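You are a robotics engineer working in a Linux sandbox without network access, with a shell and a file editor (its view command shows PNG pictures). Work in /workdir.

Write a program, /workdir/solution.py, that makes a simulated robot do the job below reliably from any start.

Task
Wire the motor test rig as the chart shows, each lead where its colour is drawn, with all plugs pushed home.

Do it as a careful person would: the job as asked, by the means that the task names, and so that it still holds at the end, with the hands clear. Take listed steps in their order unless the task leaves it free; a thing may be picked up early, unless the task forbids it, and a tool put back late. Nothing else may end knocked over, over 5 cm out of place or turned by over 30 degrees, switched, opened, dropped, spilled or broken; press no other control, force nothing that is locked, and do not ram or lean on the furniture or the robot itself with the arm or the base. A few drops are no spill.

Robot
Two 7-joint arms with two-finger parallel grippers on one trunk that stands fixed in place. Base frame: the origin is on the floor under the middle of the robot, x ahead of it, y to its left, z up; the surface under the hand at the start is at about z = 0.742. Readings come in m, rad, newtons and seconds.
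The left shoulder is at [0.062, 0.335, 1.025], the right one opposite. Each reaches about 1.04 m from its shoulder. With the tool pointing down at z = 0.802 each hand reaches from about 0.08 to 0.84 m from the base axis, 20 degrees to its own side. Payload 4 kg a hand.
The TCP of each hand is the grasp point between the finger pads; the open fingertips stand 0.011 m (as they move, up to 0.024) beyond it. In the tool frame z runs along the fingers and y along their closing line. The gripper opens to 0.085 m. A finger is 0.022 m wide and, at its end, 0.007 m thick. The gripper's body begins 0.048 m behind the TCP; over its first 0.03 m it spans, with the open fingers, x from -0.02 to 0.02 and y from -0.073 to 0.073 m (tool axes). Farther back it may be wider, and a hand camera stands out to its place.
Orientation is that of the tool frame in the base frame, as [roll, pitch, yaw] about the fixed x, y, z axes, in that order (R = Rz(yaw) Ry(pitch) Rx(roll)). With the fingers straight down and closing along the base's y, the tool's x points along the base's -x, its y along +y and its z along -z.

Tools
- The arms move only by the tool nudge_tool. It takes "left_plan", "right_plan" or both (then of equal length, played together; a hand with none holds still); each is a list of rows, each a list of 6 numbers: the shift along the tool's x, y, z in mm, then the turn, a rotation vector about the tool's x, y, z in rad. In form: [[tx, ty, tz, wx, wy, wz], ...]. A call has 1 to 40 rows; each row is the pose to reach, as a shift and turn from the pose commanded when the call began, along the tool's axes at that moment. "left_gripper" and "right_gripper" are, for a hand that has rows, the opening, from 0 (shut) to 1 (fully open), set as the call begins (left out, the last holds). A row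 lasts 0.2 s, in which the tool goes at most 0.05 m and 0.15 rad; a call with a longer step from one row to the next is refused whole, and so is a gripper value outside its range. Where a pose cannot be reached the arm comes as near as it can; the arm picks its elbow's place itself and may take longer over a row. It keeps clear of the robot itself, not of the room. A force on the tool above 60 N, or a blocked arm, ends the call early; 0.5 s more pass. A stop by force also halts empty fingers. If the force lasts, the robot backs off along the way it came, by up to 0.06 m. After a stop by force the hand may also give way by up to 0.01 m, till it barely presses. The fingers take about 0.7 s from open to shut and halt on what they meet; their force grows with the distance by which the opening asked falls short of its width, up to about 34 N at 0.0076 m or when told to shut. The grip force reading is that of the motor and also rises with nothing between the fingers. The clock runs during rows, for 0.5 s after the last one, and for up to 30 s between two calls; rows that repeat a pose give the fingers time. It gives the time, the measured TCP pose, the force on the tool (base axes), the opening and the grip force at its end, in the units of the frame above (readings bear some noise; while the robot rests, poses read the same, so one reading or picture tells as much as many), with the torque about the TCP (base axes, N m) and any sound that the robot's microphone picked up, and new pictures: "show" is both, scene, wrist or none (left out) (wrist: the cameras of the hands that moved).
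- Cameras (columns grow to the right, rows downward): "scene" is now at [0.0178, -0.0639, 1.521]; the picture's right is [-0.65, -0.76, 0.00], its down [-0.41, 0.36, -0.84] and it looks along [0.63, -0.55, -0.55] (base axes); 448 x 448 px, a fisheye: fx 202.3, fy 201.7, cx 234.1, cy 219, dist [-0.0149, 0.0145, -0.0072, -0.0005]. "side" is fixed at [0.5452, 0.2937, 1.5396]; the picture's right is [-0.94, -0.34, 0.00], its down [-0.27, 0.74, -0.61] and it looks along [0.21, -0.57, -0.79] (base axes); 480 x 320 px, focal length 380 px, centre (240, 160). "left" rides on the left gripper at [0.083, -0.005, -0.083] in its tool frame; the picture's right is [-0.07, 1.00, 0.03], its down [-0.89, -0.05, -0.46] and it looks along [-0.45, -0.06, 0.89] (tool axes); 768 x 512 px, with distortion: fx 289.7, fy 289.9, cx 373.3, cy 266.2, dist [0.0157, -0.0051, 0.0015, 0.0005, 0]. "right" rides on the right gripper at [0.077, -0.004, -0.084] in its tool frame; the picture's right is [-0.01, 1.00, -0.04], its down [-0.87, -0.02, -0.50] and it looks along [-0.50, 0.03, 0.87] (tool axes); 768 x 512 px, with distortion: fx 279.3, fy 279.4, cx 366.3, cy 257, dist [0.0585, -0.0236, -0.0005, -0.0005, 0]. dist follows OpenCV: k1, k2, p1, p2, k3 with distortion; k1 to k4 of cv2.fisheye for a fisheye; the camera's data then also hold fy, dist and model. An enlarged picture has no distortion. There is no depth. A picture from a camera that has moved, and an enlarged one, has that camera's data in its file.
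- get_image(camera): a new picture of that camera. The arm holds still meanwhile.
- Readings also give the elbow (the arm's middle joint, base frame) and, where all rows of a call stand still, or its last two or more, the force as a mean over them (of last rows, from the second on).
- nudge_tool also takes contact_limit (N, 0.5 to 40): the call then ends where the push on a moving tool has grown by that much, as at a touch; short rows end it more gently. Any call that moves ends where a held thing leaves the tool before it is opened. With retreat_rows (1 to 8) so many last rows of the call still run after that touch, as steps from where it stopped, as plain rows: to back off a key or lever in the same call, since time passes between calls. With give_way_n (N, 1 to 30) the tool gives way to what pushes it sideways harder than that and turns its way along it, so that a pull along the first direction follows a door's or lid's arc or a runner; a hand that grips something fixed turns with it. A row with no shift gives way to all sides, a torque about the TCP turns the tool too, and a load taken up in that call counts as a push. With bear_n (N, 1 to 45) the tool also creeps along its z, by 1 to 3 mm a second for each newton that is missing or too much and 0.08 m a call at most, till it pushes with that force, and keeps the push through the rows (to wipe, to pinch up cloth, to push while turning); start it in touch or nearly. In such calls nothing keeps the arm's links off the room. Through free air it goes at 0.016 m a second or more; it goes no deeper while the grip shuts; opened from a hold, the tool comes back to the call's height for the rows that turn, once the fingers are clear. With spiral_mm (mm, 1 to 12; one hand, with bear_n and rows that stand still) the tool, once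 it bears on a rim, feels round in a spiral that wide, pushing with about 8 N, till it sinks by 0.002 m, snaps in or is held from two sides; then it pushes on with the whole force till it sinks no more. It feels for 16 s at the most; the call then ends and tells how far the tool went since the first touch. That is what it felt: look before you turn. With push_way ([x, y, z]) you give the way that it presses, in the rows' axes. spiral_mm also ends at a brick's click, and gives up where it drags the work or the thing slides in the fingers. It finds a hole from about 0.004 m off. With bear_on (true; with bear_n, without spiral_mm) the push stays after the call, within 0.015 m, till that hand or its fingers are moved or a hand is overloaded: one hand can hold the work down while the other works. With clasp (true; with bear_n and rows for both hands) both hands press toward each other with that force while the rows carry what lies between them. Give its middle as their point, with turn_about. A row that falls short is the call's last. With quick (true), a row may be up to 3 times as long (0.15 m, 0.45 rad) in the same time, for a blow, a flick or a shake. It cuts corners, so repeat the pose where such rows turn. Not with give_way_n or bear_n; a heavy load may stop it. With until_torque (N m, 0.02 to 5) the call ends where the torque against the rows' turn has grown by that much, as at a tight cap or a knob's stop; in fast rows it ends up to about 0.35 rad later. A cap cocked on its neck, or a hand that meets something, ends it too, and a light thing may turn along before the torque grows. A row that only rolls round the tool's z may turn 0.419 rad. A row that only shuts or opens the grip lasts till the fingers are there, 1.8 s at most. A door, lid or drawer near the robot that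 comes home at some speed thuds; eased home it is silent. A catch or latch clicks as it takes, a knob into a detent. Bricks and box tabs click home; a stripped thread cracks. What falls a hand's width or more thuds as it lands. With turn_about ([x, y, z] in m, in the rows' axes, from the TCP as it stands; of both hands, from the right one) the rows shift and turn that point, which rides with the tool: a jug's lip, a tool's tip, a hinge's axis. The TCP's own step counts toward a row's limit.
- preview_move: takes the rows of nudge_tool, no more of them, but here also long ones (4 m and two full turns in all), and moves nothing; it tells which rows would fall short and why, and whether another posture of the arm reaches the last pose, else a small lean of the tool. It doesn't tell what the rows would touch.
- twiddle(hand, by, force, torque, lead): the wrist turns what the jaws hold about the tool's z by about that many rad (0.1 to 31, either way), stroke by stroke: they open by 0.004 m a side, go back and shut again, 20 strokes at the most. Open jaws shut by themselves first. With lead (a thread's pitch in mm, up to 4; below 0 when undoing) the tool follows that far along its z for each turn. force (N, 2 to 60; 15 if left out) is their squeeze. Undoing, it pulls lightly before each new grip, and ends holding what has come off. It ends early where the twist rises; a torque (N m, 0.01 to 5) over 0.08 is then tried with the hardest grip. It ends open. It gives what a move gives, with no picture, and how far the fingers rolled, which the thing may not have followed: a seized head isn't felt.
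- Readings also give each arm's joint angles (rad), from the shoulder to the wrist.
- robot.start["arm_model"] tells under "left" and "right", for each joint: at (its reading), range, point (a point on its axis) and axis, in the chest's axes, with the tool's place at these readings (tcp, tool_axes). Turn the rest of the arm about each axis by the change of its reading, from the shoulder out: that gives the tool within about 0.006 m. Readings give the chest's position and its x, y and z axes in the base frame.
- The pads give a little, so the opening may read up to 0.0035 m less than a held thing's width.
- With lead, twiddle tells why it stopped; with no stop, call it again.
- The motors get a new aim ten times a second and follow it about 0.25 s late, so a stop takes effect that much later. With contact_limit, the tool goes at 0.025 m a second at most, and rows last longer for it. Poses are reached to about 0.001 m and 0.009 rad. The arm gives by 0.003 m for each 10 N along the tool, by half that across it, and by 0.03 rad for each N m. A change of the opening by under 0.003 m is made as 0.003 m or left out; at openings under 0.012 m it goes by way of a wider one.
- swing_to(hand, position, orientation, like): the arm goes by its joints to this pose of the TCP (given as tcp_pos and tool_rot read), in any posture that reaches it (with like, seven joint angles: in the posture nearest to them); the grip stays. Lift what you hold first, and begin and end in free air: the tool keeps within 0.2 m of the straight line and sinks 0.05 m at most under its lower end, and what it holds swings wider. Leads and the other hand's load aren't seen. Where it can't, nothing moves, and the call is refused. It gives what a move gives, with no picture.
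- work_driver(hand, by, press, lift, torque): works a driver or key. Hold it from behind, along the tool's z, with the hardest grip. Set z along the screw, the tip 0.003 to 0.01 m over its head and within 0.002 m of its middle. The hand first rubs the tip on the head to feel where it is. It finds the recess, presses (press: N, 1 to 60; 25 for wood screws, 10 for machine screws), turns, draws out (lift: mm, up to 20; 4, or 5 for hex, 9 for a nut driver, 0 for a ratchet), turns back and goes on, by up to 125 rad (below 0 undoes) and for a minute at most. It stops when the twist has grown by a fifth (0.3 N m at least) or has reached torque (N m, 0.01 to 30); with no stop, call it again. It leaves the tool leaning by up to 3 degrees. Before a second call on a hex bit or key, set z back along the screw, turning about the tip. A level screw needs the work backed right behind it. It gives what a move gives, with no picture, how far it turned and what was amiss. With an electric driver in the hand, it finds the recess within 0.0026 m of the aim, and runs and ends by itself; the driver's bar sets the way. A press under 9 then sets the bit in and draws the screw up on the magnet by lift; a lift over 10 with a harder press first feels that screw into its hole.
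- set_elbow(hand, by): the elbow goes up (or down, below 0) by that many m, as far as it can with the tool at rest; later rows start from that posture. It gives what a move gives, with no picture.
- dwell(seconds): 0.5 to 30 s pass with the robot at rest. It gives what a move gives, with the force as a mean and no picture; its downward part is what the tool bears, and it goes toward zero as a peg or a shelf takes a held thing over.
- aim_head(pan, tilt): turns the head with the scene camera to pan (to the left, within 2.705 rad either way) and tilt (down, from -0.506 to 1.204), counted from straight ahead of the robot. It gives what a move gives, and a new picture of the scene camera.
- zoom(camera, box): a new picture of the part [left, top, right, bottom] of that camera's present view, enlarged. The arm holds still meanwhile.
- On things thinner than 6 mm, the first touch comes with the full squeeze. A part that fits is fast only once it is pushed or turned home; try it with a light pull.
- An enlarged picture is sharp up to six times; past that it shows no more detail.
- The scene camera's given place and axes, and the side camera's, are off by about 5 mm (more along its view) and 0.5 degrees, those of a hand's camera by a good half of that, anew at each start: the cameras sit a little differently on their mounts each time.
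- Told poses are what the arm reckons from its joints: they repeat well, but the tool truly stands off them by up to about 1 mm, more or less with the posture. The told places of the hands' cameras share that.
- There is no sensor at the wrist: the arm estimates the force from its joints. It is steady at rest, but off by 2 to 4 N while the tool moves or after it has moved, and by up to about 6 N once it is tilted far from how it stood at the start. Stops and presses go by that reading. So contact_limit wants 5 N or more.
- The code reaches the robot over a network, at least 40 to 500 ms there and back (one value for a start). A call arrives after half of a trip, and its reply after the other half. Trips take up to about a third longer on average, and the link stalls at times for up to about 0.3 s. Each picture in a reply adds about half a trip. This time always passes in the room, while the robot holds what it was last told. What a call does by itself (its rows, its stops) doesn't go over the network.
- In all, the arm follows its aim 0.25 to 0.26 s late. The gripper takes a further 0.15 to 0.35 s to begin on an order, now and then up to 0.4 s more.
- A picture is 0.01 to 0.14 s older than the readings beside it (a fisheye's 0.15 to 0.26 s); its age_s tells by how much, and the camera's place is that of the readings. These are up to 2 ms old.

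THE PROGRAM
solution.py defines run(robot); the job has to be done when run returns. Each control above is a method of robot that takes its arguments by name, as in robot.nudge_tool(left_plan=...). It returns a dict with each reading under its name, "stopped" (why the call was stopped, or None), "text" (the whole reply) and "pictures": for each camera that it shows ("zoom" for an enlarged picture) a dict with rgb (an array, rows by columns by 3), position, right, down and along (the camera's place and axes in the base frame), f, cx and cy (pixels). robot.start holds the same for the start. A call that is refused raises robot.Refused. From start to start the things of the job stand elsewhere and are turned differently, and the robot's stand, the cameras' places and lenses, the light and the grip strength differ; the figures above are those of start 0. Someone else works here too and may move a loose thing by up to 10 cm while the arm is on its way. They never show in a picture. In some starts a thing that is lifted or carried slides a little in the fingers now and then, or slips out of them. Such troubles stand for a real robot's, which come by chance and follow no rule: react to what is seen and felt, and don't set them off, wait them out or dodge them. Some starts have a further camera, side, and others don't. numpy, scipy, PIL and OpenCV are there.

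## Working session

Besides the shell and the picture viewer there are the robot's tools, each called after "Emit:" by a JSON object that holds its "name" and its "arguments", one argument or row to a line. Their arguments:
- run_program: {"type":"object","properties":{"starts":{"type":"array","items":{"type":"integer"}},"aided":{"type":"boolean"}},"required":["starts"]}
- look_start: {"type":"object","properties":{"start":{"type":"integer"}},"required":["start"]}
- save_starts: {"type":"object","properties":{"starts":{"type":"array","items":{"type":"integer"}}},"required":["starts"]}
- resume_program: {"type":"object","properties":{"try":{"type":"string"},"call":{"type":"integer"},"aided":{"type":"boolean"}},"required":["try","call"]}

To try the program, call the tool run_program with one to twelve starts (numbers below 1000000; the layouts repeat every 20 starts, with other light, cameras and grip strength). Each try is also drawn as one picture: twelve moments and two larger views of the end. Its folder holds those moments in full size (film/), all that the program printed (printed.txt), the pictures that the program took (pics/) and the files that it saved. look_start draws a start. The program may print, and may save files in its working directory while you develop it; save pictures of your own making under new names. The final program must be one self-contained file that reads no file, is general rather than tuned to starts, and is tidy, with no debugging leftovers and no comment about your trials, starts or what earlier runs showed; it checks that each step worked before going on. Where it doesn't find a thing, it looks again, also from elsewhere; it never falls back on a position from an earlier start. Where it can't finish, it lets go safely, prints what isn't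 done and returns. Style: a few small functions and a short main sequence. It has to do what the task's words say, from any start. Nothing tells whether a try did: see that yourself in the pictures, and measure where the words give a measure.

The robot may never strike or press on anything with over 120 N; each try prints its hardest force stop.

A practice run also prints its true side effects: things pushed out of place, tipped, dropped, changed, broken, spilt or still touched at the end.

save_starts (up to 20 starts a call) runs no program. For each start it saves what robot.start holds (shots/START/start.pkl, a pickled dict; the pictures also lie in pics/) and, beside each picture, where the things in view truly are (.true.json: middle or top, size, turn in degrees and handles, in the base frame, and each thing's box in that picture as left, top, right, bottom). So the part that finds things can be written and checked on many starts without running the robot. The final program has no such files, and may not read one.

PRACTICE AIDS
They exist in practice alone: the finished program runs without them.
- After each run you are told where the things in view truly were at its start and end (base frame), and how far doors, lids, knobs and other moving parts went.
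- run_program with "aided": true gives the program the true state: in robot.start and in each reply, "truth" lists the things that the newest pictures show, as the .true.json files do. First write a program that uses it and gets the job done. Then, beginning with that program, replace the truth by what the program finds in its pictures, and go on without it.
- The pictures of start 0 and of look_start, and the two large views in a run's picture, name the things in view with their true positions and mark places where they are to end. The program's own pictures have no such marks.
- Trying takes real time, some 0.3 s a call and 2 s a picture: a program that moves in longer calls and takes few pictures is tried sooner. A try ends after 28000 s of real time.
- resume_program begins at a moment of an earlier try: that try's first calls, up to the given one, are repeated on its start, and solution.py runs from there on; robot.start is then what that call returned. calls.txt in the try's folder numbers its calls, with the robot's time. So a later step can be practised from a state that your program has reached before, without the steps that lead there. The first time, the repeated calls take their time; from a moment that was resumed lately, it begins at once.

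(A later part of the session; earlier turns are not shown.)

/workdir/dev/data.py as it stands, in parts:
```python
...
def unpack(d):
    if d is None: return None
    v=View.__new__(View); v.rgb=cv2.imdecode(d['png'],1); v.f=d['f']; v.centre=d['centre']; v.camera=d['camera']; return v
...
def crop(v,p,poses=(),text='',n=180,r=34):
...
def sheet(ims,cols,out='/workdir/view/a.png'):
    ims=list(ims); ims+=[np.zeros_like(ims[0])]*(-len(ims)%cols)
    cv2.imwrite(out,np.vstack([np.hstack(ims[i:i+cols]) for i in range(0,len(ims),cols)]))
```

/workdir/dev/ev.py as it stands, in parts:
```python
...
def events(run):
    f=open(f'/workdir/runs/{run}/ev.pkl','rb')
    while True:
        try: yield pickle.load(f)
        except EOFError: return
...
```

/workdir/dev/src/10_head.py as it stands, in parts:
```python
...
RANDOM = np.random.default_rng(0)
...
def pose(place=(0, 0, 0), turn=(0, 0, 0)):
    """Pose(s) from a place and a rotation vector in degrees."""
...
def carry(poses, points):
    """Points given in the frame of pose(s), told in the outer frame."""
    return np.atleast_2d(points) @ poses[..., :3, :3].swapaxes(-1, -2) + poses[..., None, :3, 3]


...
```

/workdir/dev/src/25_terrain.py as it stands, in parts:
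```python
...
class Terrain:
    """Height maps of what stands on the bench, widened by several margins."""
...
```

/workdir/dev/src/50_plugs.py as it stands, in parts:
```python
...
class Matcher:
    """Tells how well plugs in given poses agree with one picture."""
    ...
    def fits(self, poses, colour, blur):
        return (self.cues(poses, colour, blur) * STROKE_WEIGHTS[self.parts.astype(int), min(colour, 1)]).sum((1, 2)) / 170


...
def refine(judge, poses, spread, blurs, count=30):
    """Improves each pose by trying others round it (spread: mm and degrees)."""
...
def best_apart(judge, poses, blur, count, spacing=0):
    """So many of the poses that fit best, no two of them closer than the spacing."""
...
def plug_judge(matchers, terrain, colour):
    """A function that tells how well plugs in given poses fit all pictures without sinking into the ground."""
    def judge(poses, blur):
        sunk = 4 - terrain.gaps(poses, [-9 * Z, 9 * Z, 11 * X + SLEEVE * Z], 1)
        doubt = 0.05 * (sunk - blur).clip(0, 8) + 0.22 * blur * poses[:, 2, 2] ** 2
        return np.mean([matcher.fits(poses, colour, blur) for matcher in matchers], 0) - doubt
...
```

```bash
cd /workdir && cat dev/src/80_job.py dev/dbg.py dev/build.sh
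```

```text
# ---------------------------------------------------------------- the job

class Job:
    """What is known of the work so far, and the arm that is at work."""

    def __init__(self, robot):
        self.robot, self.terrain = robot, Terrain()
        self.arms = [Arm(robot, side, self.terrain) for side in ('left', 'right')]
        self.arm = self.chart = None
        self.filled = set()         # sockets with their plug pushed home
        self.seen = []              # what may be loose plugs
        self.tried = []             # poses in which the tool has gripped, or of plugs that it could not grip

    def get_bearings(self):
        for arm in self.arms:
            arm.park()
        rig = find_rig(self.robot)
        self.chart = read_chart(self.robot, rig)
        for arm in self.arms:
            arm.rig = rig
        self.use(self.nearest_arm(100 * Y))
        for x in (-260, 0, 260):
            with suppress(Setback):
                self.scan(np.array([x, 150, 0]), 135, range(5))

    def nearest_arm(self, place):
        return min(self.arms, key=lambda arm: np.linalg.norm(carry(arm.rig, place) - arm.shoulder))

    def use(self, arm):
        """Sets an arm to work, with the other one out of its way."""
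        if self.arm not in (None, arm):
            self.arm.park()
        self.arm = arm
        if arm.grey is None:
            calibrate(arm)
            feel_height(arm)

    def open_sockets(self, colour):
        return [socket for socket in range(10) if self.chart[socket] == colour and socket not in self.filled]

    def open_colours(self):
        """The leads that are not wired yet, most urgent first. Black is the hardest to find again."""
        def need(colour):
            return max((self.urgency(plug) for plug in self.seen if plug.colour == colour), default=0) + 0.2 * (colour == 0)
        return sorted(filter(self.open_sockets, range(5)), key=need, reverse=True)

    def promise(self, plug):
        """The fit of a plug, less for each try at its place."""
        return plug.fit * 0.7 ** sum(np.linalg.norm((tool - plug.pose)[:2, 3]) < 22 for tool in self.tried)

    def urgency(self, plug):
        """Sure plugs go first; of those, the ones that would be dragged, get covered or hold their lead back."""
        far = ramp(np.linalg.norm(SOCKETS[self.chart == plug.colour] - plug.pose[:3, 3], axis=1).min(), 200, 500)
        return min(self.promise(plug), 0.5) + 0.3 * far + 0.07 * (plug.pose[1, 3] < 135) + 0.1 * (plug.pose[2, 2] < -0.9)

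    def scan(self, target, radius, colours):
        """Renews what is known of the plugs round a place. Returns the pictures' matchers."""
        reach = radius * np.array([1.1, 0.85])
        self.seen = [plug for plug in self.seen if plug.colour not in colours or (abs(plug.pose[:2, 3] - target[:2]) > reach).any()]
        if self.arm.posture(self.arm.viewpoint(target, -Z - radius / 80 * self.arm.inward(target), 250, Y))[0] is None:
            self.use(self.nearest_arm(target))
        matchers = look_round(self.arm, target, radius)
        found = [plug for colour in colours for plug in find_plugs(matchers, self.terrain, self.terrain.space(target, *reach), colour)]
        found = distinct(plug for plug in found if plug.fit > 0.05 and not self.socket_under(plug) & self.filled)
        self.seen += found
        return matchers, found

    def socket_under(self, plug):
        return set(np.flatnonzero(np.linalg.norm(SOCKETS + 20 * Z - plug.pose[:3, 3], axis=1) < 13))

    def locate(self, colour):
        """Looks closely at a loose plug of a colour. Returns it, and points on the cords and plugs round it.

        Where none is known the bench is searched, and the longer that takes, the poorer a fit will do.
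        """
        middle = SOCKETS[self.chart == colour, 0].mean() + RANDOM.uniform(-30, 30)
        places = [(middle + x, y, 0) for y in (110, 250, -10) for x in (0, -250, 250, -500, 500) if abs(middle + x) < 400]
        for step, place in enumerate(places + places[:1]):
            least = 0.33 * 0.83 ** step
            for _ in range(3):
                likely = [plug for plug in self.seen if plug.colour == colour and self.promise(plug) > least]
                if likely:
                    matchers, found = self.scan(max(likely, key=self.urgency).pose[:3, 3], 62, self.open_colours())
                    for plug in sorted(found, key=self.urgency, reverse=True):
                        if plug.colour == colour and self.promise(plug) > least:
                            others = [carry(other.pose, PLUG_POINTS) for other in found if other is not plug and other.fit > 0.3]
                            return plug, np.concatenate([cord_points(matchers, plug.pose)] + others)
            with suppress(Setback):
                self.scan(np.array(place), 125, [colour])
        raise Setback(f'no {COLOURS[colour]} plug was found')

    def plan(self, colour):
        """Finds a plug and plans what to do with it, changing arms if the other one does much better."""
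        for change in (5, np.inf):
            plug, clutter = self.locate(colour)
            candidates = grasps(self.terrain, plug.pose, clutter, self.tried)
            sockets = [] if self.socket_under(plug) else self.open_sockets(colour)
            plans = {arm: best_plan(arm, candidates, sockets, 5 + len(self.tried)) for arm in self.arms}
            arm = min(plans, key=lambda arm: min(plans[arm].cost, 99) + (0 if arm is self.arm else change))
            if arm is self.arm:
                break
            self.use(arm)
        if plans[arm].grasp is None:
            self.tried.append(plug.pose)
            raise Setback('the plug cannot be gripped where it lies')
        return plug, plans[arm]

    def advance(self, colour):
        """Puts a plug of a colour into its socket, or lays it where that can be done."""
        plug, plan = self.plan(colour)
        if plan.socket is not None and apart(plug.pose, plan.seated)[0] > 40 and clear_socket(self.arm, plan.socket):
            plug, plan = self.plan(colour)
        arm, sockets = self.arm, np.flatnonzero(self.chart == colour)
        anchor = next((SOCKETS[i] for i in sockets if i in self.filled), (SOCKETS[sockets].mean(0) + plug.pose[:3, 3]) / 2)
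        spot = free_spot(arm, anchor) if plan.socket is None else None
        self.tried.append(plan.grasp.tool)
        held = pick(arm, plan.grasp)
        with suppress(Setback):
            arm.rise(CARRY_HEIGHT, contact_limit=SNAG)
            if plan.socket is not None:
                insert(arm, held, colour, plan.seated)
                self.seen = [other for other in self.seen if other is not plug]
        if arm.holding:
            spot = np.array([np.clip(arm.tool[0, 3], -280, 280), 175, 0]) if spot is None else spot
            laid = Plug(lay_down(arm, held, spot), colour, 2)
            self.seen = [laid if other is plug else other for other in self.seen]
        elif plan.socket is not None:
            self.push_home(plan.socket)

    def push_home(self, socket):
        """Presses a socket's plug home and notes whether it is. One that stays proud has to come out again."""
        self.filled.discard(socket)
        for rocking in (3, 5, 4):
            proud = press(self.arm, SOCKETS[socket] + 30 * Z, 45, rocking)
            if proud < 2:
                break
        if proud >= 2:
            self.seen.append(Plug(facing(SOCKETS[socket] + (15 + proud) * Z, -Z, Y), self.chart[socket], 2))
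        elif proud > -4:
            self.filled.add(socket)
            self.tried = []
        self.terrain.chart(self.filled)

    def attempt(self, step, *arguments):
        """Does a step. After a setback it frees the hand, putting down gently what that holds."""
        try:
            return step(*arguments)
        except Setback:
            arm = self.arm
        with suppress(Setback):
            if arm.holding:
                drop = min(self.terrain.finger_gaps(arm.tool, arm.width + PLAY, 5), self.terrain.room(arm.tool))
                arm.move(pose(-max(drop - 6, 0) * Z) @ arm.aim, step=5, contact_limit=8)
                let_go(arm)
            arm.rise(CARRY_HEIGHT + 15)

    def wire(self, colour):
        for _ in range(8):
            if self.open_sockets(colour):
                self.attempt(self.advance, colour)


def run(robot):
    job = Job(robot)
    job.get_bearings()
    for _ in range(5):
        for colour in job.open_colours():
            job.wire(colour)
        for socket in range(10):
            job.attempt(job.push_home, socket)
        if not job.open_colours():
            break
    job.attempt(job.arm.park)
    print('filled', sorted(job.filled))


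# ---- development wrapper
import pickle as _pk, time as _tm, traceback as _tb
np.set_printoptions(precision=1, suppress=True, linewidth=200)
_L = open('log.txt', 'w'); _D = open('ev.pkl', 'wb'); _S = dict(t=0, n=0, views=[], text='', truth=None)
def _log(*a): print(f"[{_S['n']} {_S['t']:.0f}s]", *a, file=_L, flush=True)
def _pack(v): return dict(png=cv2.imencode('.jpg', v.rgb, [1, 96])[1], f=v.f, centre=v.centre, camera=v.camera)
def _ev(kind, **k): _pk.dump(dict(kind=kind, n=_S['n'], views=[_pack(v) for v in _S['views']], **k), _D); _D.flush()
def _wrap(owner, name, after=None, clear=False):
    old = owner[name] if isinstance(owner, dict) else getattr(owner, name)
    def new(*a, **k):
        if clear: _S['views'] = []
        r = old(*a, **k)
        after(r, *a, **k)
        return r
    owner.__setitem__(name, new) if isinstance(owner, dict) else setattr(owner, name, new)
def _p(p): return f"{COLOURS[p.colour]} {p.fit:.2f} at {p.pose[:3,3]} pin {p.pose[:3,2]} sl {p.pose[:3,0]}"
def _slant(h): return round(np.degrees(np.arctan2(h[0, 2], h[2, 2])), 1)
_G = globals()
_wrap(Arm, 'picture', lambda r, *a: _S['views'].append(r))
_wrap(Setback, '__init__', lambda r, s, m: _log('SETBACK', m, '<', ' '.join(f.name for f in _tb.extract_stack()[-9:-2] if f.name not in ('new',))))
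_sw = Arm.swing
def _swing(arm, tool, joints): _log('  swing', np.round(apart(arm.tool, tool)), arm.joints - joints, 'hold' * int(arm.holding)); _sw(arm, tool, joints)
Arm.swing = _swing
def _play(r, arm, tools, *a, **k):
    if r or 'bear_n' in k or 'out of reach' in _S['text']:
        _log('  play', {x: k[x] for x in k if x != 'push_way'}, (r or '').split('hand): ')[-1].split(';')[0].replace('the force on the tool changed by as much as was asked', 'TOUCH').replace('it sank and bears again, or is held from two sides', 'SANK')[:80], 'OUT' * ('out of reach' in _S['text']), 'at', arm.tool[:3, 3], 'd', arm.tool[:3, 3] - tools[-1][:3, 3], 'F', arm.force @ arm.rig[:3, :3], 'w', round(arm.width, 1))
_wrap(Arm, 'play', _play)
_wrap(_G, 'read_chart', lambda r, *a: _log('chart', r))
_wrap(_G, 'calibrate', lambda r, arm: (_log('calibrated', arm.side, arm.rig[:3, 3], arm.grey), _S.update(views=[]), _ev('cal', side=arm.side, rig=arm.rig, mount=arm.mount, grey=arm.grey)))
def _scan(r, job, target, radius, colours):
    if radius > 100: _log('SURVEY', target.round(), ' | '.join(f'{COLOURS[p.colour]} {p.fit:.2f} {p.pose[:3,3].round().astype(int)}' for p in r[1])); _ev('survey', plugs=[tuple(p) for p in r[1]], grey=job.arm.grey, target=target, colours=list(colours))
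    else: _log('  scan', target.round(), ' | '.join(f'{COLOURS[p.colour]} {p.fit:.2f}' for p in r[1])); _ev('scan', plugs=[tuple(p) for p in r[1]], grey=job.arm.grey, target=target); _S['target'] = target
_wrap(Job, 'scan', _scan, True)
_wrap(Job, 'locate', lambda r, job, c: (_log('INSPECT', job.arm.side, _p(r[0]), 'moved', round(np.linalg.norm(_S['target'] - r[0].pose[:3, 3]))), _ev('inspect', plug=tuple(r[0]), rough=(pose(_S['target']), c, 1), clutter=np.float32(r[1]), grey=job.arm.grey, filled=job.filled)))
_wrap(Job, 'plan', lambda r, job, rough: (_log(f' plan {r[1].cost:.1f} grasp {r[1].grasp.cost:.1f} o{r[1].grasp.opening:.0f} sq{int(r[1].grasp.square)} slant', _slant(r[1].grasp.held), 'z', r[1].grasp.tool[:3, 2], 'socket', r[1].socket, None if r[1].socket is None else r[1].seated[:2, 0]), _S.update(views=[]), _ev('plan', grasp=tuple(r[1].grasp), socket=r[1].socket)))
_wrap(_G, 'pick', lambda r, arm, g: _log(' picked w', round(arm.width, 1), 'miss', (r - g.held)[:3, 3], 'F', arm.force))
_wrap(Matcher, 'fits', lambda r, *a: _S.update(fit=r[0]))
_wrap(_G, 'see_in_hand', lambda r, arm, held, c: (_log(f" in hand {_S['fit']:.2f} d", (r - held)[:3, 3], 'tip(plug axes)', ((carry(r, TIP * Z) - carry(held, TIP * Z)) @ held[:3, :3])[0], 'slant', _slant(held), _slant(r), 'w', round(arm.width, 1)), _ev('hand', plug=(r, c, _S['fit']), held=held, grey=arm.grey, tool=arm.tool)), True)
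_wrap(_G, 'lay_down', lambda r, *a: _log(' laid', r[:3, 3], 'pin', r[:3, 2]))
_wrap(_G, 'press', lambda r, arm, s, *a: _log(' PRESS', abs(SOCKETS[:, 0] - s[0]).argmin() if s[1] == 0 else 'top', r if r is None else round(r, 1)))
_wrap(_G, 'cord_across', lambda r, arm, s: (r is None or _log(' CORD across', s, r), _ev('socket', socket=s, way=r)), True)
_wrap(_G, 'feel_height', lambda r, arm: _ev('cal', side=arm.side, rig=arm.rig, mount=arm.mount, grey=arm.grey))
_wrap(Job, '__init__', lambda r, job, robot: _S.update(job=job))
class _R:
    def __init__(s, r): s._r = r
    def __getattr__(s, n):
        f = getattr(s._r, n)
        if n in ('start', 'Refused'): return f
        def call(**k):
            _S['n'] += 1
            if _S['t'] > _S.get('cap', 2400): raise TimeoutError
            r = f(**k); _S['t'] = r.get('time_s', _S['t']); _S['text'] = r.get('text', '')
            for l in _S['text'].split('\n'):
                if 'sound' in l.lower() or 'heard' in l.lower(): _log('  ', l[:100])
            return r
        return call
_run = run
def run(robot):
    t = _tm.time()
    try: _run(_R(robot))
    except TimeoutError: print('TIME', sorted(_S['job'].filled))
    except Exception: _log(_tb.format_exc()); print(_tb.format_exc()[-600:])
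    _S['cap'] = 1e9
    with suppress(Exception):
        job = _S['job']; job.attempt(lambda: (_ for _ in ()).throw(Setback('end'))); _S['views'] = []
        for x in (-130, 130): job.arm.look(np.array([x, 70, 30]), 0.5 * Y - Z, 400, 150)
        _ev('end'); job.arm.park()
    _log('END real', round(_tm.time() - t), 'cpu', round(_tm.process_time())); print('sim', round(_S['t']), 'real', round(_tm.time() - t), 'cpu', round(_tm.process_time()))
cd /workdir; cat dev/src/*.py $@ > solution.py; python3 -c "import solution"
```

```bash
cd /workdir && ls; ls runs 2>/dev/null | tail -30; cat dev/st.py dev/lx.py dev/miss.py dev/lib.py dev/data.py dev/m.py dev/ev.py dev/t28.py
```

```text
dev
ev.pkl
log.txt
pics
runs
shots
solution.py
start0
view
010_start5
010_start8
011_start1
012_start0
012_start15
012_start3
013_start0
013_start1
013_start10
013_start15
013_start16
013_start19
013_start2
013_start3
013_start4
013_start5
013_start6
013_start8
014_start1
014_start11
014_start12
014_start13
014_start14
014_start16
014_start17
014_start18
014_start2
014_start24
014_start7
014_start9
from ev import *
from collections import Counter
C=Counter()
for r in runs(sys.argv[1]):
    o=[]; t=0
    for n,l in lines(r):
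        if l.startswith('SURVEY'): o.append(f'|{n}')
        elif l.startswith('INSPECT'): col=l.split()[2]; col={'black':'K','red':'R','orange':'O','yellow':'Y','blue':'B'}[col]
        elif l.startswith('calibrated'): o.append('cal'+l.split()[1][0])
        elif l.startswith('plan'): s=l.split('socket ')[1].split()[0]; o.append(col+('r' if s=='None' else s))
        elif l.startswith('CORD'): o[-1]+='c'; C['cord']+=1
        elif 'spiral' in l: o[-1]+='~'; C['spiral']+=1
        elif 'left the tool' in l: o[-1]+='L'
        elif l.startswith('laid'): o[-1]+='_'; C['laid']+=1
        elif l.startswith('swing'): C['swing']+=1
        elif l.startswith('PRESS') and 'top' not in l: p=l.split()[2]; k='N' if p in ('None','-inf') else '+' if abs(float(p))<1 else f'({p})'; o[-1]+=k; C['P'+k[0]]+=1
        elif l.startswith('SETBACK'):
            m=l[8:].split(' <')[0]; C[m+' <'+' '.join(l.split()[-2:])]+=1
            if 'no loose' in m: o.append(col+'?')
            elif 'gripped' in m: o.append(col+'!grip')
            elif o: o[-1]+='!'+{'nothing':'no','way':'held','rose':'rose','socket':'pin','fingers':'fing','down':'lay','at':'look','pose':'pose','reach':'reach','slipped':'slip'}.get(m.split()[-1],m.split()[-1])
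    print(r[9:],':',' '.join(o))
for k,v in C.most_common(): print(v,k,end='; ')
from ev import *
for a in sys.argv[2:]:
    s,n0,n1=a.split(':'); print('--',s)
    for n,l in lines(f'{int(sys.argv[1]):03d}_start{s}'):
        if int(n0)<=n<=int(n1): print(n,re.sub(r' +',' ',l).replace("play {'contact_limit': ",'cl').replace('tip(plug axes)','tip').replace('[ ','[').replace(' ]',']')[:170])
from ev import *
cases=[('1',(740,158,739),1,947),('12',(692,-328,743),1,1100),('12',(725,-146,778),1,1100),('13',(691,-316,772),4,750),('16',(737,-481,786),4,900),('16',(632,-181,808),1,380),('17',(622,-321,805),2,470),('2',(588,-273,803),2,660),('7',(529,-206,758),0,450),('18',(588,-25,806),0,250),('18',(580,-166,809),2,670),('24',(664,369,752),1,200),('24',(758,404,752),1,200),('24',(640,245,808),2,1100)]
T=[]
for r,b,c,n0 in cases:
    r='014_start'+r; E=[e for e in events(r) if e['kind'] in ('cal','survey')]; rig=[e for e in E if e['kind']=='cal'][1]['rig']
    p=carry(np.linalg.inv(rig),b)[0]
    e=min([e for e in E if e['kind']=='survey' and e['n']>=n0][:13],key=lambda e:np.linalg.norm(e['target']-p)); V=[unpack(d) for d in e['views']]
    M=[Matcher(v,e['grey'],e['target']) for v in V]; Tr=Terrain(); F=find_plugs(M,Tr,Tr.space(p,30,30),c); G=find_plugs(M,Tr,Tr.space(e['target'],137,106),c)
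    print(r,e['n'],e['target'],p,'local',round(F[0].fit,2),F[0].pose[:3,3],'wide',round(G[0].fit,2),G[0].pose[:3,3])
    T+=[crop(v,p,[F[0].pose]*(i==1),f"{r[9:]} {e['n']} {F[0].fit:.2f}",130,40) for i,v in enumerate(V)]
    v=V[1]; v.rgb=np.uint8(255*M[1].masks[c])[...,None].repeat(3,2); T.append(crop(v,p,[],'',130,40))
sheet(T,12)
import glob as _g
for _f in sorted(_g.glob('/workdir/dev/src/*.py')): exec(compile(open(_f).read(),_f,'exec'))
np.set_printoptions(precision=2,suppress=True,linewidth=200)
from lib import *
import pickle,glob
from mont import mont
def unpack(d):
    if d is None: return None
    v=View.__new__(View); v.rgb=cv2.imdecode(d['png'],1); v.f=d['f']; v.centre=d['centre']; v.camera=d['camera']; return v
def bgr(i): return np.ascontiguousarray(i[...,::-1])
def datasets(pat='0[01][09]_*'):
    for f in sorted(glob.glob(f'/workdir/runs/{pat}/data.pkl')):
        D=pickle.load(open(f,'rb')); D['name']=f.split('/')[-2].split('start')[1]; yield D
def mosaic(views,step=1.5):
    G=grid(-460,440,-40,340,6,step); im=np.zeros(G.shape,np.uint8); best=np.full(G.shape[:2],1e9)
    for v in views:
        if v is None: continue
        d=np.where(v.shows(G),np.linalg.norm(v.pixels(G)-np.array(v.rgb.shape[1::-1])/2,axis=-1),1e9); m=d<best; im[m]=v.colours(G)[m]; best=np.minimum(best,d)
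    return im
EDGES=[(np.array(a)*[6,6,15],np.array(b)*[6,6,15]) for a in product((-1,1),repeat=3) for b in product((-1,1),repeat=3) if a<b and sum(i!=j for i,j in zip(a,b))==1]+[(15*Z,33*Z),(6*X+8*Z,16*X+8*Z)]
def crop(v,p,poses=(),text='',n=180,r=34):
    c=v.pixels(p); h=v.f*r/np.linalg.norm(v.camera[:3,3]-p); k=n/2/h
    M=np.array([[k,0,n/2-c[0]*k],[0,k,n/2-c[1]*k]])
    im=bgr(cv2.warpAffine(v.rgb,M,(n,n),flags=cv2.INTER_LINEAR))
    im=(255*(im/255)**0.7).astype(np.uint8)
    for P,col in zip(poses,((0,255,0),(255,0,255),(255,255,0))):
        for a,b in EDGES:
            q=(v.pixels(carry(P,np.array([a,b])))-c)*k+n/2
            cv2.line(im,tuple((q[0]*16).astype(int)),tuple((q[1]*16).astype(int)),col,1,cv2.LINE_AA,4)
    cv2.putText(im,text,(2,12),0,0.42,(0,0,0),3); cv2.putText(im,text,(2,12),0,0.42,(255,255,255),1)
    return im
def sheet(ims,cols,out='/workdir/view/a.png'):
    ims=list(ims); ims+=[np.zeros_like(ims[0])]*(-len(ims)%cols)
    cv2.imwrite(out,np.vstack([np.hstack(ims[i:i+cols]) for i in range(0,len(ims),cols)]))
from ev import *
T=[]
for r in sys.argv[1].split(','):
  for e in events(r):
    if e['kind']=='survey':
        im=bgr(mosaic([unpack(d) for d in e['views']],1.2)[::-1]); cv2.putText(im,f"{r} {e['n']}",(4,16),0,0.5,(255,255,255)); T.append(im)
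sheet(T[-8:],2,'/workdir/view/b.png')
from data import *
import sys,re
def events(run):
    f=open(f'/workdir/runs/{run}/ev.pkl','rb')
    while True:
        try: yield pickle.load(f)
        except EOFError: return
def lines(run): return [(int(m[1]),m[2]) for l in open(f'/workdir/runs/{run}/log.txt') if (m:=re.match(r'\[(\d+) \d+s\] *(.*)',l))]
def outcome(L,n):
    o=[]
    for k,l in L:
        if k<=n: continue
        if l.startswith(('INSPECT','SURVEY')): break
        if l.startswith('picked'): o.append('w'+l.split()[2])
        if 'left the tool' in l: o.append('LOST')
        if l.startswith('SETBACK'): o.append('!'+'.'.join(l.split('<')[0].split()[-2:]))
        if l.startswith('laid'): o.append('laid')
        if l.startswith('PRESS'): o.append('P'+':'.join(l.split()[1:]))
    return ' '.join(o)
def grasp_tile(e,g,text,n=200,r=45,vi=0):
    v=unpack(e['views'][vi]); P=e['plug'][0]; im=crop(v,P[:3,3],[P],f"{e['n']} {COLOURS[e['plug'][1]][:3]} f{e['plug'][2]:.2f}"+(f" c{g.cost:.1f} o{g.opening:.0f}" if g else ''),n,r)
    c=v.pixels(P[:3,3]); k=n/2/(v.f*r/np.linalg.norm(v.camera[:3,3]-P[:3,3]))
    if g:
        for s in (-1,1):
            q=carry(g.tool,[[x,s*(g.opening/2+y),23] for x,y in ((-11,0),(11,0),(11,6.5),(-11,6.5))])
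            cv2.polylines(im,[np.int32((v.pixels(q)-c)*k+n/2)],True,(255,0,255),1,cv2.LINE_AA)
    cv2.rectangle(im,(0,n-15),(n,n),(0,0,0),-1); cv2.putText(im,text,(2,n-4),0,0.4,(255,255,255),1)
    return im
def tiles(run,keep=lambda t,g:True,**k):
    L=lines(run)
    for e in events(run):
        if e['kind']=='inspect': last=e
        if e['kind']=='plan':
            t=outcome(L,e['n']); g=Grasp(*e['grasp'])
            if keep(t,g): yield grasp_tile(last,g,run.split('start')[1]+(' D ' if e['socket'] is not None else ' R ')+t,**k)
def runs(n): return sorted((p.split('/')[-1] for p in glob.glob(f'/workdir/runs/{int(n):03d}_*')),key=lambda r:int(r.split('start')[1]))
if __name__=='__main__':
    keep=eval('lambda t,g:'+(sys.argv[2] if len(sys.argv)>2 else 'True'))
    T=[t for r in (runs(sys.argv[1]) if '_' not in sys.argv[1] else [sys.argv[1]]) for t in tiles(r,keep)]; print(len(T)); sheet(T[:81],9)
# does the search converge?
from t26 import *
import time
from multiprocessing import Pool
cv2.setNumThreads(1)
def work(r):
    out=[]; T=Terrain()
    for e in [e for e in events(r) if e['kind']=='inspect' and e['plug'][2]>0.27][int(sys.argv[1])::3]:
        tg=e['rough'][0][:3,3]; M=[Matcher(unpack(d),e['grey'],tg) for d in e['views']]; P,c,_=e['plug']; J=plug_judge(M,T,c)
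        t=time.time(); F=find_plugs(M,T,T.space(tg,62,48),c); t=time.time()-t
        Q=refine(J,P[None],(1,1,1.5,5,5,4,10),(.7,.5,.5,.3,.3)); k=min(F,key=lambda k:apart(k.pose,P)[0]-20*k.fit)
        out.append(dict(r=r,n=e['n'],P=k.pose,c=c,fit=k.fit,ref=J(Q,.5)[0],Q=Q[0],t=t))
    return out
if __name__=='__main__':
    R=sum(Pool(2).map(work,runs(13),1),[]); d=np.array([c['fit']-c['ref'] for c in R]); print(len(R),np.sort(d)[:14],np.sort(d)[-7:],np.median(d),'t',np.mean([c['t'] for c in R]))
    R.sort(key=lambda c:c['fit']-c['ref']); K=R[:9]+R[-5:]; show(K+[dict(c,P=c['Q'],fit=c['ref']) for c in K])
```

View /workdir/start0/pics/000_side.png

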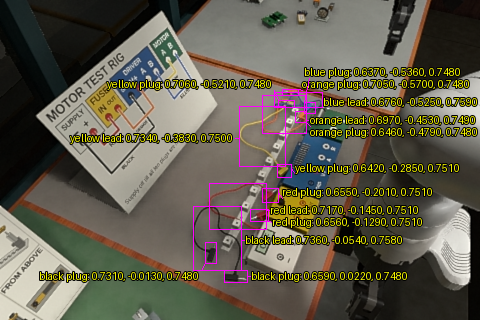

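```bash
cd /workdir && cp -r dev/src dev/old/src014 && export OMP_NUM_THREADS=1 && sed -i 's/0.22 \* blur \* poses\[:, 2, 2\] \*\* 2/0.11 * poses[:, 2, 2] ** 2/' dev/src/50_plugs.py && cd dev && time python3 miss.py && python3 st.py 14
```

```text
014_start1 1011 [-388.86  110.      0.  ] [-341.94  152.75    6.37] local 0.79 [-337.35  161.23    6.42] wide 0.76 [-337.29  161.01    7.12]
014_start12 1185 [128.42 110.     0.  ] [107.08  94.97   5.37] local 0.09 [116.07  94.91   6.4 ] wide 0.08 [115.93  95.02   7.26]
014_start12 1172 [-121.58  110.      0.  ] [-75.33 125.62  40.37] local 0.21 [-75.52 121.79  36.32] wide 0.21 [-75.35 122.1   36.55]
014_start13 770 [151.04 110.     0.  ] [113.46  83.43  31.45] local -0.32 [125.45  58.02  44.3 ] wide -0.32 [125.45  58.24  44.77]
014_start16 957 [169.46 110.     0.  ] [180.91 123.81  41.17] local 0.28 [176.67 121.39  36.39] wide 0.28 [176.62 121.43  36.65]
014_start16 436 [-138.71  -10.      0.  ] [-113.62    4.32   63.17] local -0.34 [-113.5     2.52   48.9 ] wide -0.37 [-112.94    3.31   52.8 ]
014_start17 540 [ -1.06 110.     0.  ] [ 1.08 62.76 55.96] local -0.5 [28.16 51.83 66.29] wide -0.47 [-67.8   26.07  56.45]
014_start2 699 [-42.39 -10.     0.  ] [-69.62   5.16  71.89] local -0.37 [-59.73 -19.11  45.02] wide -0.28 [ 60.66 -95.08   3.8 ]
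014_start7 501 [-126.52  -10.      0.  ] [-45.87 -42.44  25.75] local 0.17 [-35.3  -16.61  54.96] wide 0.29 [-220.89   -0.99   57.48]
014_start18 304 [-116.49  -10.      0.  ] [-216.6     3.18   65.16] local 0.26 [-218.29    1.17   61.43] wide 0.48 [-13.1   -0.51  53.44]
014_start18 712 [  2.57 -10.     0.  ] [-75.55  -3.76  68.16] local -0.38 [-65.81 -37.15  48.58] wide 0.1 [26.59  0.12 54.37]
014_start24 277 [-15.82 110.     0.  ] [-67.76 149.93   7.77] local 0.61 [-76.8  153.89   6.07] wide 0.6 [-76.61 153.96   6.51]
014_start24 298 [-15.82 250.     0.  ] [-34.06 244.41   7.77] local 0.74 [-29.51 235.47   5.44] wide 0.74 [-29.59 235.39   5.66]
014_start24 1129 [-69.03 110.     0.  ] [11.71 51.77 63.77] local 0.12 [ 7.73 43.84 54.24] wide 0.1 [ 7.75 43.91 54.29]
1 : calr |56 |62 |69 Kr_ K4~+ |144 |150 |157 |164 Kr_ K0+ Or_ O5ccc O5+ |333 O3~N |376 |382 |389 |395 |401 |412 |418 O3+ Yr_ Yr!fing Yr!held Y8!poseN |549 Y8+ |595 |601 |607 |614 |625 |631 |640 |646 |652 |659!found |665 |671 |677 |685 |698 |704 |713 |719 |725 |732!found |738 |744 |751 Y6+ B9+ B7~+ R1+ Rr!plug!look |935 |941 |947 |955 |964 |975 |981 |987 |993 |999!found |1005 |1011!look |1025 |1031 |1037 |1046 |1054 |1066 |1072 |1078 |1084 |1090!found |1096 |1102!look |1116 |1122 |1128 |1134 |1143 |1155 |1161 |1167 |1173 |1179!foundN+N++!end
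2 : calr |55 |61 |68 K0~+ |115 |121 Kr_ K4~+ B9~+ |229 B7~+ R2~+ Rr_ R1~+ Y8~+ Yr_ Y6~+ OrL Or_ O5~+ |572 Or_ O3~(7.6)(7.4)(7.6) |655 |661 |668 |675 |681 |693 |699 |705 |712 |718!found |724 |730 |737 |744 |750 |762 |768 |774 |781 |787!found |793 |799 |806 |813 |819 |831 |837 |843 |850 |856!found+++(8.0)(7.7)(7.4)++++++ |940 |946 |953 |960 |967 |979 |985 |991 |998 |1004!found |1010 |1016 |1023 |1030 |1036 |1050 |1056 |1062 |1069 |1075!found |1081 |1087 |1094 |1101 |1107 |1121 |1127 |1133 |1140 |1146!found |1152 |1158 |1165 |1172 |1178 |1192 |1198 |1204 |1211 |1217!found |1223 |1229 |1236 |1243 |1249!end
7 : calr |54 |63 |69 O5+ Or_ |138 |144 |151 Or!plug OrL!plug |193 OrL OrL!plug |231 |243 Or_ O3+ K0(1.5) |349 Kr_ K4!plug K4~N |445 |451 |458 |464 |470 |477 |486 |495 |501 |513 |520 |527 |533!found |539 |545 |552 |558 |565 |571 |580 |592 |598 |604 |611 |618 |624!found |630 |637 |645 |652 |658 |667 |673 |679 K4cc |708 |714 |723 |729 |736 |742 |751 |765 |771 |777 |784 |791 |797!found |803 |809 |816 |823 |829 |838 |844 |850 K4!plug R1+ |926 |932 |938 |944 R2+ Br_ Br!plug B9(2.7)(2.2)(1.9) Br!fing B7!plug |1116 |1122 |1129 Br_ B7!end
9 : calr |55 |61 |67 K4~+ Kr!plug Kr_ K0+ Y8~+ Yr_ Y6~+ Br_ Br_ B9~+ B7!held!held |428 |434 |440 |448 |456 |462 |471 B7~+ Or_ O3~+ O5!reach_ O5L!plug O5~+ Rr_ R1~+ R2~(1.0)++++++++++!end
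11 : calr |56 |62 |69 K0+ Kr_ K4+ R1(5.9)+ |219 |225 Rr_ R2~(2.0)(1.6) O5+ O3+ B9+ B7L!plug B7!fing B7!fing B7L!plug |471 B7~+ Y6~+ Y8+++(2.0)+++++++!end
12 : calr |56 |62 |69 K0+ K4!fing K4~+ Y8!pose_ Y8~+ Y6~+ Or!held O5~+ |345 |351 |358 |365 |371 |381 |387 |393 |400 Or_ O3~+ B9~+ |503 |509 B7!fing |530 |536 |543 |550 |560 |567 |579 |587 |595 B7!fing |616 |622 |629 |636 |646 |653 |665 |673 |681 B7!fing |702 |708 |714 |723 |730 |736 |745 |751 |757 |764!found |770 |776 |783 |792 |799 |805 |814 |820 |826 |833!found |839 |845 |852 |861 |868 |874 |883 |889 |895 |902!found |908 |914 |921 |929 |938 |945 |957 |965 |973 |979 B7!fing |1000 |1006 |1013 |1019 |1026 |1032 |1044 |1053 |1059 |1066 |1073 |1079 |1085!found |1091 |1103 |1109 |1117 |1127 |1136 |1142 |1148 |1154 |1160!found |1172 |1178 |1185 |1191 |1198 |1204 |1216 |1225 |1231 |1237 |1244 |1250 |1256!found |1262 |1268 |1274 |1283!end
13 : calr |56 |62 |69 Kr_ K4~+ K0!fing K0!fing K0~+ R1+ Rr!held |272 R2~N |317 |323 |330 |336 R2~+ Y8(1.9) Y6~+ Or_ O5~+ |519 Or_ O3c O3~+ B9L!slipN Br_ B7~+ |702 |708 |714 |722 |730 |736 |745 |751 |757 |764!found |770 |776 |783 |791 |804 |810 |819 |825 |831 |838!found |844 |850 |857 |864 |871 |885 |897 |905 |913 |919 |926 |933 |940!found |946 |952 |958 |968 |975 |981 |990 |996 |1002 |1009!found |1015 |1021 |1028 |1035 |1043 |1055 |1067 |1074 |1081 |1087!end
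14 : calr |56 |62 |69 K0+ |118 |124 |131 |137 |146 KrL!rose |169 |175 |184 |190 |199 |205 |217 |226 |232 Kr_ K4+ Or_ Or_ O5+ O3(1.7) Y8+ Y6+ Br_ B7+ B9L!slipN B9+ R1~+ |682 R2(1.4)+++(3.1)(3.7)+++++++!end
16 : calr |56 |62 |69 Or_ O3+ O5+ Rr!plug RrL_ R1+ Rr_ Rr_ R2~(3.6)(3.1)(2.7) |376 |382 |389 |395 |404 |410 |422 |430 |436 |443 |450 |456 |462!found |468 |474 |481 |487 |496 |502 |514 |522 |528 |535 |542 |549 |555!found Yr_ Y8~+ Y6+ |660 |666 |673 Br_ B7~N |739 |745 |751 |761 |770 |776 |785 Br_ B7~~!pin_ B7~+ |892 |898 |904 |914 |923 |929 |938 |944 |950 |957!found |963 |969 |976 |986 |995 |1001 |1010 |1016 |1022 |1029!found |1035 |1041 |1048 |1056 |1066 |1075 |1086 |1094 |1102 |1108 |1115 |1122 |1129!found Kr_ K4!end
17 : calr |57 |64 |71 K0~+ K4~+ Rr_ R2+ Rr_ R1~+ B9~+ B7+ O5!held!held O5!fing O5!fing |422 |428 O5+ |469 |475 |482 |488 |495 |509 |515 |521 |528 |534!found |540 |546 |553 |561 |568 |582 |588 |594 |601 |607!found |613 |619 |626 |633 |639 |653 |659 |665 |672 |678!found |684 |690 |697 |705 |712 |726 |732 |738 |745 |751!found Y8+ Yr_ Y6~N |856 |862 |868 |877 |885 |891 |900 Y6~++++N++++++ |998 |1004 |1011 |1018 |1024 |1038 |1044 |1050 |1057 |1063!found |1069 |1075 |1082 |1089 |1095 |1107 |1113 |1119 |1126!end
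18 : calr |56 |62 |69 Kr_ KrL K0(13.0)(13.0)(11.4) K4L!heldN K4~+ |245 |251 |258 |265 |271 |277 |289 |298 |304 |311 |318 |324 |330!found |336 |342 |349 |355 |362 |368 |380 |389 |395 |401 |408 |414 |420!found |426 |432 |439 |445 |452 |458 |470 |479 |485 |492 |499 |505 |511!found Or_ Or_ O5~+ O3~(13.1)(10.1)(7.3) |667 |673 |680 |687 |694 |706 |712 call |759 |766 |772!found |778 |784 |791 |797 |803!look |810 |816 |824 |831!found |837 |843 |851 |858 |866!look |873 |879 |886 |892!found |898 |904 |911 |917 |924!look |933 |939 |946 |952!found R1~~!pin_ R1+ |1053 Rr!held |1089 R2~+ Br!end
24 : call |55 |63 |69!look K0!pose |111!look |119!look |127 |133!look |142 |148!look |156!look |164!look |178 |184 Or_!look |215 |221 |228 |237!look |246 |252 |258 |265 |271!found |277 |283 |290 |298!look |308 |314 |320 |327 |333!found |339 |345 |352 |360!look |370 |376 |382 |389 |395!found |401 |407 |414 |423 |429 O3~+ |472 |478 |485 |493!look |503 |509 |515 |522 |528!found |534 |540 |547 |556 |562 |571 |577 |583 |590 |596!found |616 Y6+ |657 |663 |670 |677 |686 |695 |702!look |712 |724 |732 |739 |746!found |752 |758 |765 |772 |786 |794 |803!look |814 |820 |827 |834 |841!found |847 |853 |859 |866 |872!look Y8!held!held |911 Y8!held!held Y8!rose!held Yr!rose!held Y8!rose!held Br_ B7~+ |1082 B9~!pose |1123 |1129 |1135 |1142 |1150!look |1160 |1172 |1178 |1185!found |1191 |1197 |1203 |1212 |1218!look |1230 |1236 |1242 |1249!found |1255 |1261 |1267 |1274 |1281!look |1290 |1296 |1303 |1310!found |1316 |1322 |1328 |1335!end
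1068 swing; 135 P+; 62 spiral; 51 laid; 29 P(; 24 a place cannot be looked at <look_round look; 21 no orange plug was found <plan locate; 13 something is in the way of the fingers <advance pick; 13 the fingers missed the plug <advance pick; 13 no blue plug was found <plan locate; 12 a place cannot be looked at <calibrate look; 12 PN; 12 end <attempt <lambda>; 11 the hand was held up on its way <lay_down travel; 8 no red plug was found <plan locate; 6 cord; 6 no black plug was found <plan locate; 5 the hand was held up on its way <insert travel; 4 there is no way to a pose <_swing swing; 4 no yellow plug was found <plan locate; 4 the hand was held back as it rose <advance rise; 2 the plug has slipped <insert see_in_hand; 2 the pin did not find the socket <advance insert; 1 a pose is out of reach <insert travel; 
real	0m39.392s
user	0m38.878s
sys	0m0.381s
```

View /workdir/view/a.png

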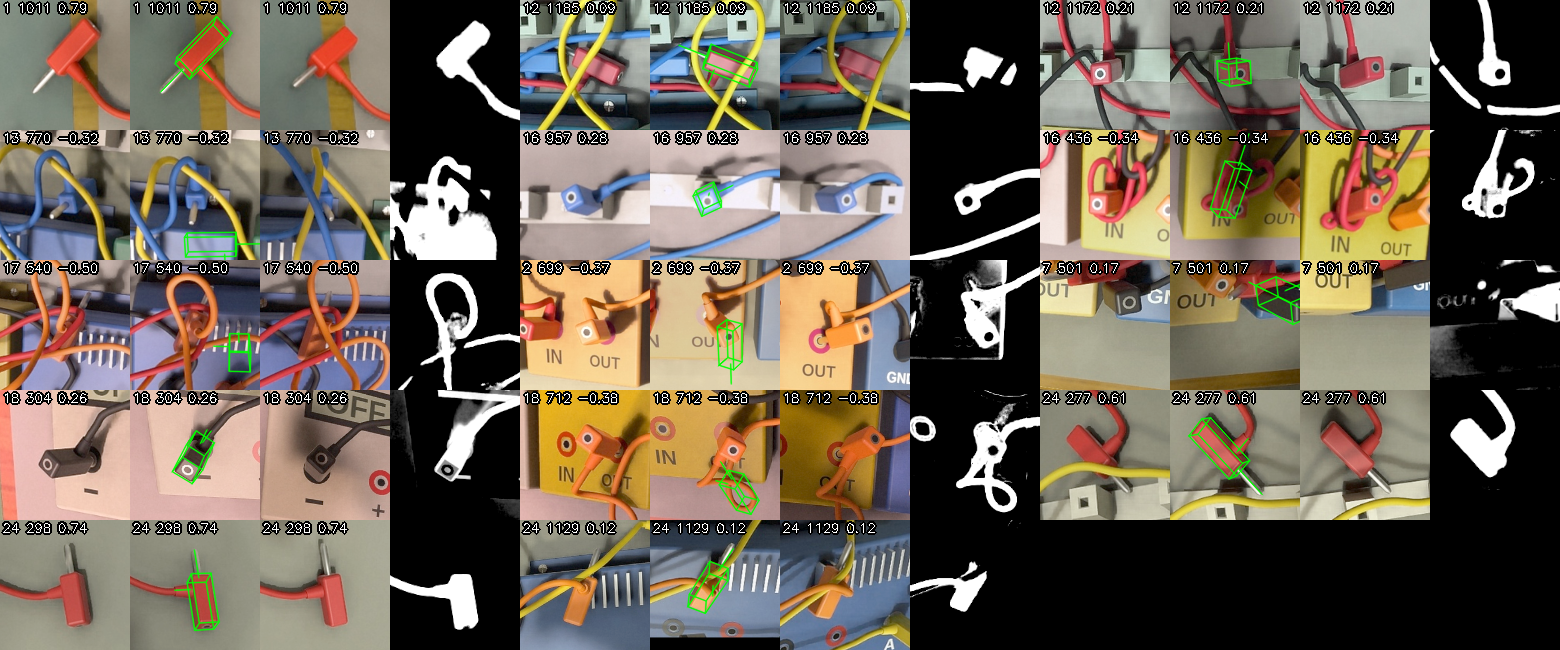

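```bash
cd /workdir/dev && export OMP_NUM_THREADS=1 && cat > t29.py <<'E'
# dense local search at the true place
from ev import *
cases=[('12',(692,-328,743),1,1100),('12',(725,-146,778),1,1100),('13',(691,-316,772),4,750),('16',(632,-181,808),1,380),('17',(622,-321,805),2,470),('2',(588,-273,803),2,660),('18',(588,-25,806),0,250),('18',(580,-166,809),2,670),('24',(640,245,808),2,1100)]
T=[]
for r,b,c,n0 in cases:
    r='014_start'+r; E=[e for e in events(r) if e['kind'] in ('cal','survey')]; rig=[e for e in E if e['kind']=='cal'][1]['rig']
    p=carry(np.linalg.inv(rig),b)[0]
    e=min([e for e in E if e['kind']=='survey' and e['n']>=n0][:13],key=lambda e:np.linalg.norm(e['target']-p)); V=[unpack(d) for d in e['views']]
    M=[Matcher(v,e['grey'],e['target']) for v in V]; Tr=Terrain(); J=plug_judge(M,Tr,c)
    n=20000; P=pose(p+RANDOM.uniform(-10,10,(n,3)),Rotation.random(n).as_rotvec(degrees=True))
    P=best_apart(J,P,2,150); sp=(1,1,1.5,5,5,4,10); P=refine(J,P,sp,(2,2,1.5,1.5,1)); P=best_apart(J,P,1,20); P=refine(J,P,sp,(1,.7,.7,.5,.5,.3)); P=best_apart(J,P,.5,1)
    print(r,p,J(P,.5),[m.fits(P,c,.5)[0].round(2) for m in M],P[0,:3,3],P[0,:3,2],M[0].scale)
    T+=[crop(v,p,[P[0]]*(i!=1),f"{r[9:]} {e['n']} {M[i].fits(P,c,.5)[0]:.2f}",173,32) for i,v in enumerate(V)]
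sheet(T,9)
E
python3 t29.py
```

```text
014_start12 [107.08  94.97   5.37] [0.08] [np.float64(0.11), np.float64(0.24), np.float64(-0.1)] [116.17  95.01   7.38] [-0.91  0.42  0.03] 1.9996145244441539
014_start12 [-75.33 125.62  40.37] [0.19] [np.float64(-0.09), np.float64(0.31), np.float64(0.66)] [-75.83 122.04  36.4 ] [ 0.   -0.01 -1.  ] 1.9966017978405857
014_start13 [113.46  83.43  31.45] [-0.22] [np.float64(-0.15), np.float64(-0.02), np.float64(-0.19)] [113.85  83.44  18.49] [-0.01 -0.4   0.92] 2.0191993463872593
014_start16 [-113.62    4.32   63.17] [-0.35] [np.float64(-0.52), np.float64(-0.12), np.float64(-0.09)] [-114.2    12.86   51.71] [ 0.32 -0.17 -0.93] 2.020004692784187
014_start17 [ 1.08 62.76 55.96] [-0.45] [np.float64(-0.56), np.float64(-0.38), np.float64(-0.38)] [-0.65 51.71 48.72] [-0.17 -0.95 -0.26] 2.064321099624015
014_start2 [-69.62   5.16  71.89] [-0.02] [np.float64(-0.03), np.float64(0.19), np.float64(0.08)] [-66.23   1.38  68.14] [-0.32 -0.06 -0.95] 2.049650079149019
014_start18 [-216.6     3.18   65.16] [0.3] [np.float64(0.53), np.float64(0.28), np.float64(0.41)] [-219.58   -0.9    60.85] [-0.07  0.06 -1.  ] 2.0245147233961727
014_start18 [-75.55  -3.76  68.16] [-0.03] [np.float64(0.22), np.float64(-0.05), np.float64(0.04)] [-66.43   3.77  67.44] [-0.29 -0.14 -0.95] 2.0392619976189676
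014_start24 [11.71 51.77 63.77] [0.14] [np.float64(0.42), np.float64(0.2), np.float64(0.02)] [ 7.74 43.94 54.82] [0.37 0.92 0.13] 1.9997674028853978
```

View /workdir/view/a.png

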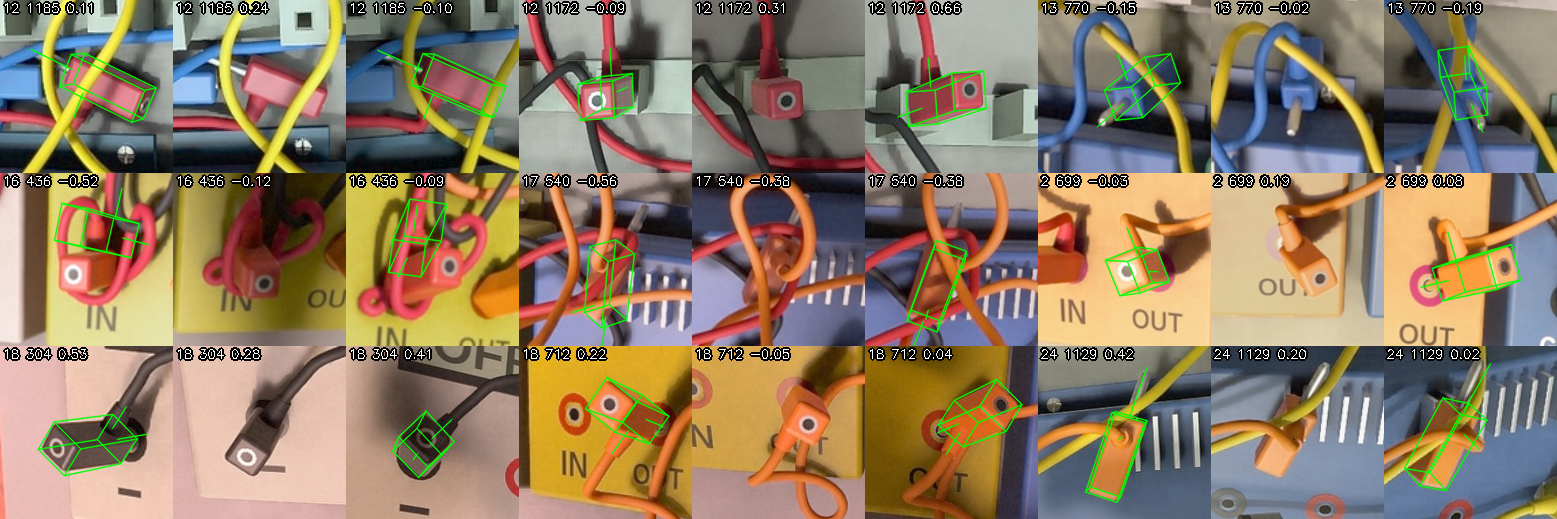

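```bash
cd /workdir/dev && export OMP_NUM_THREADS=1 && python3 ev.py 14 "'the.plug' in t or 'the.fingers' in t or 'LOST' in t"
```

```text
34
```

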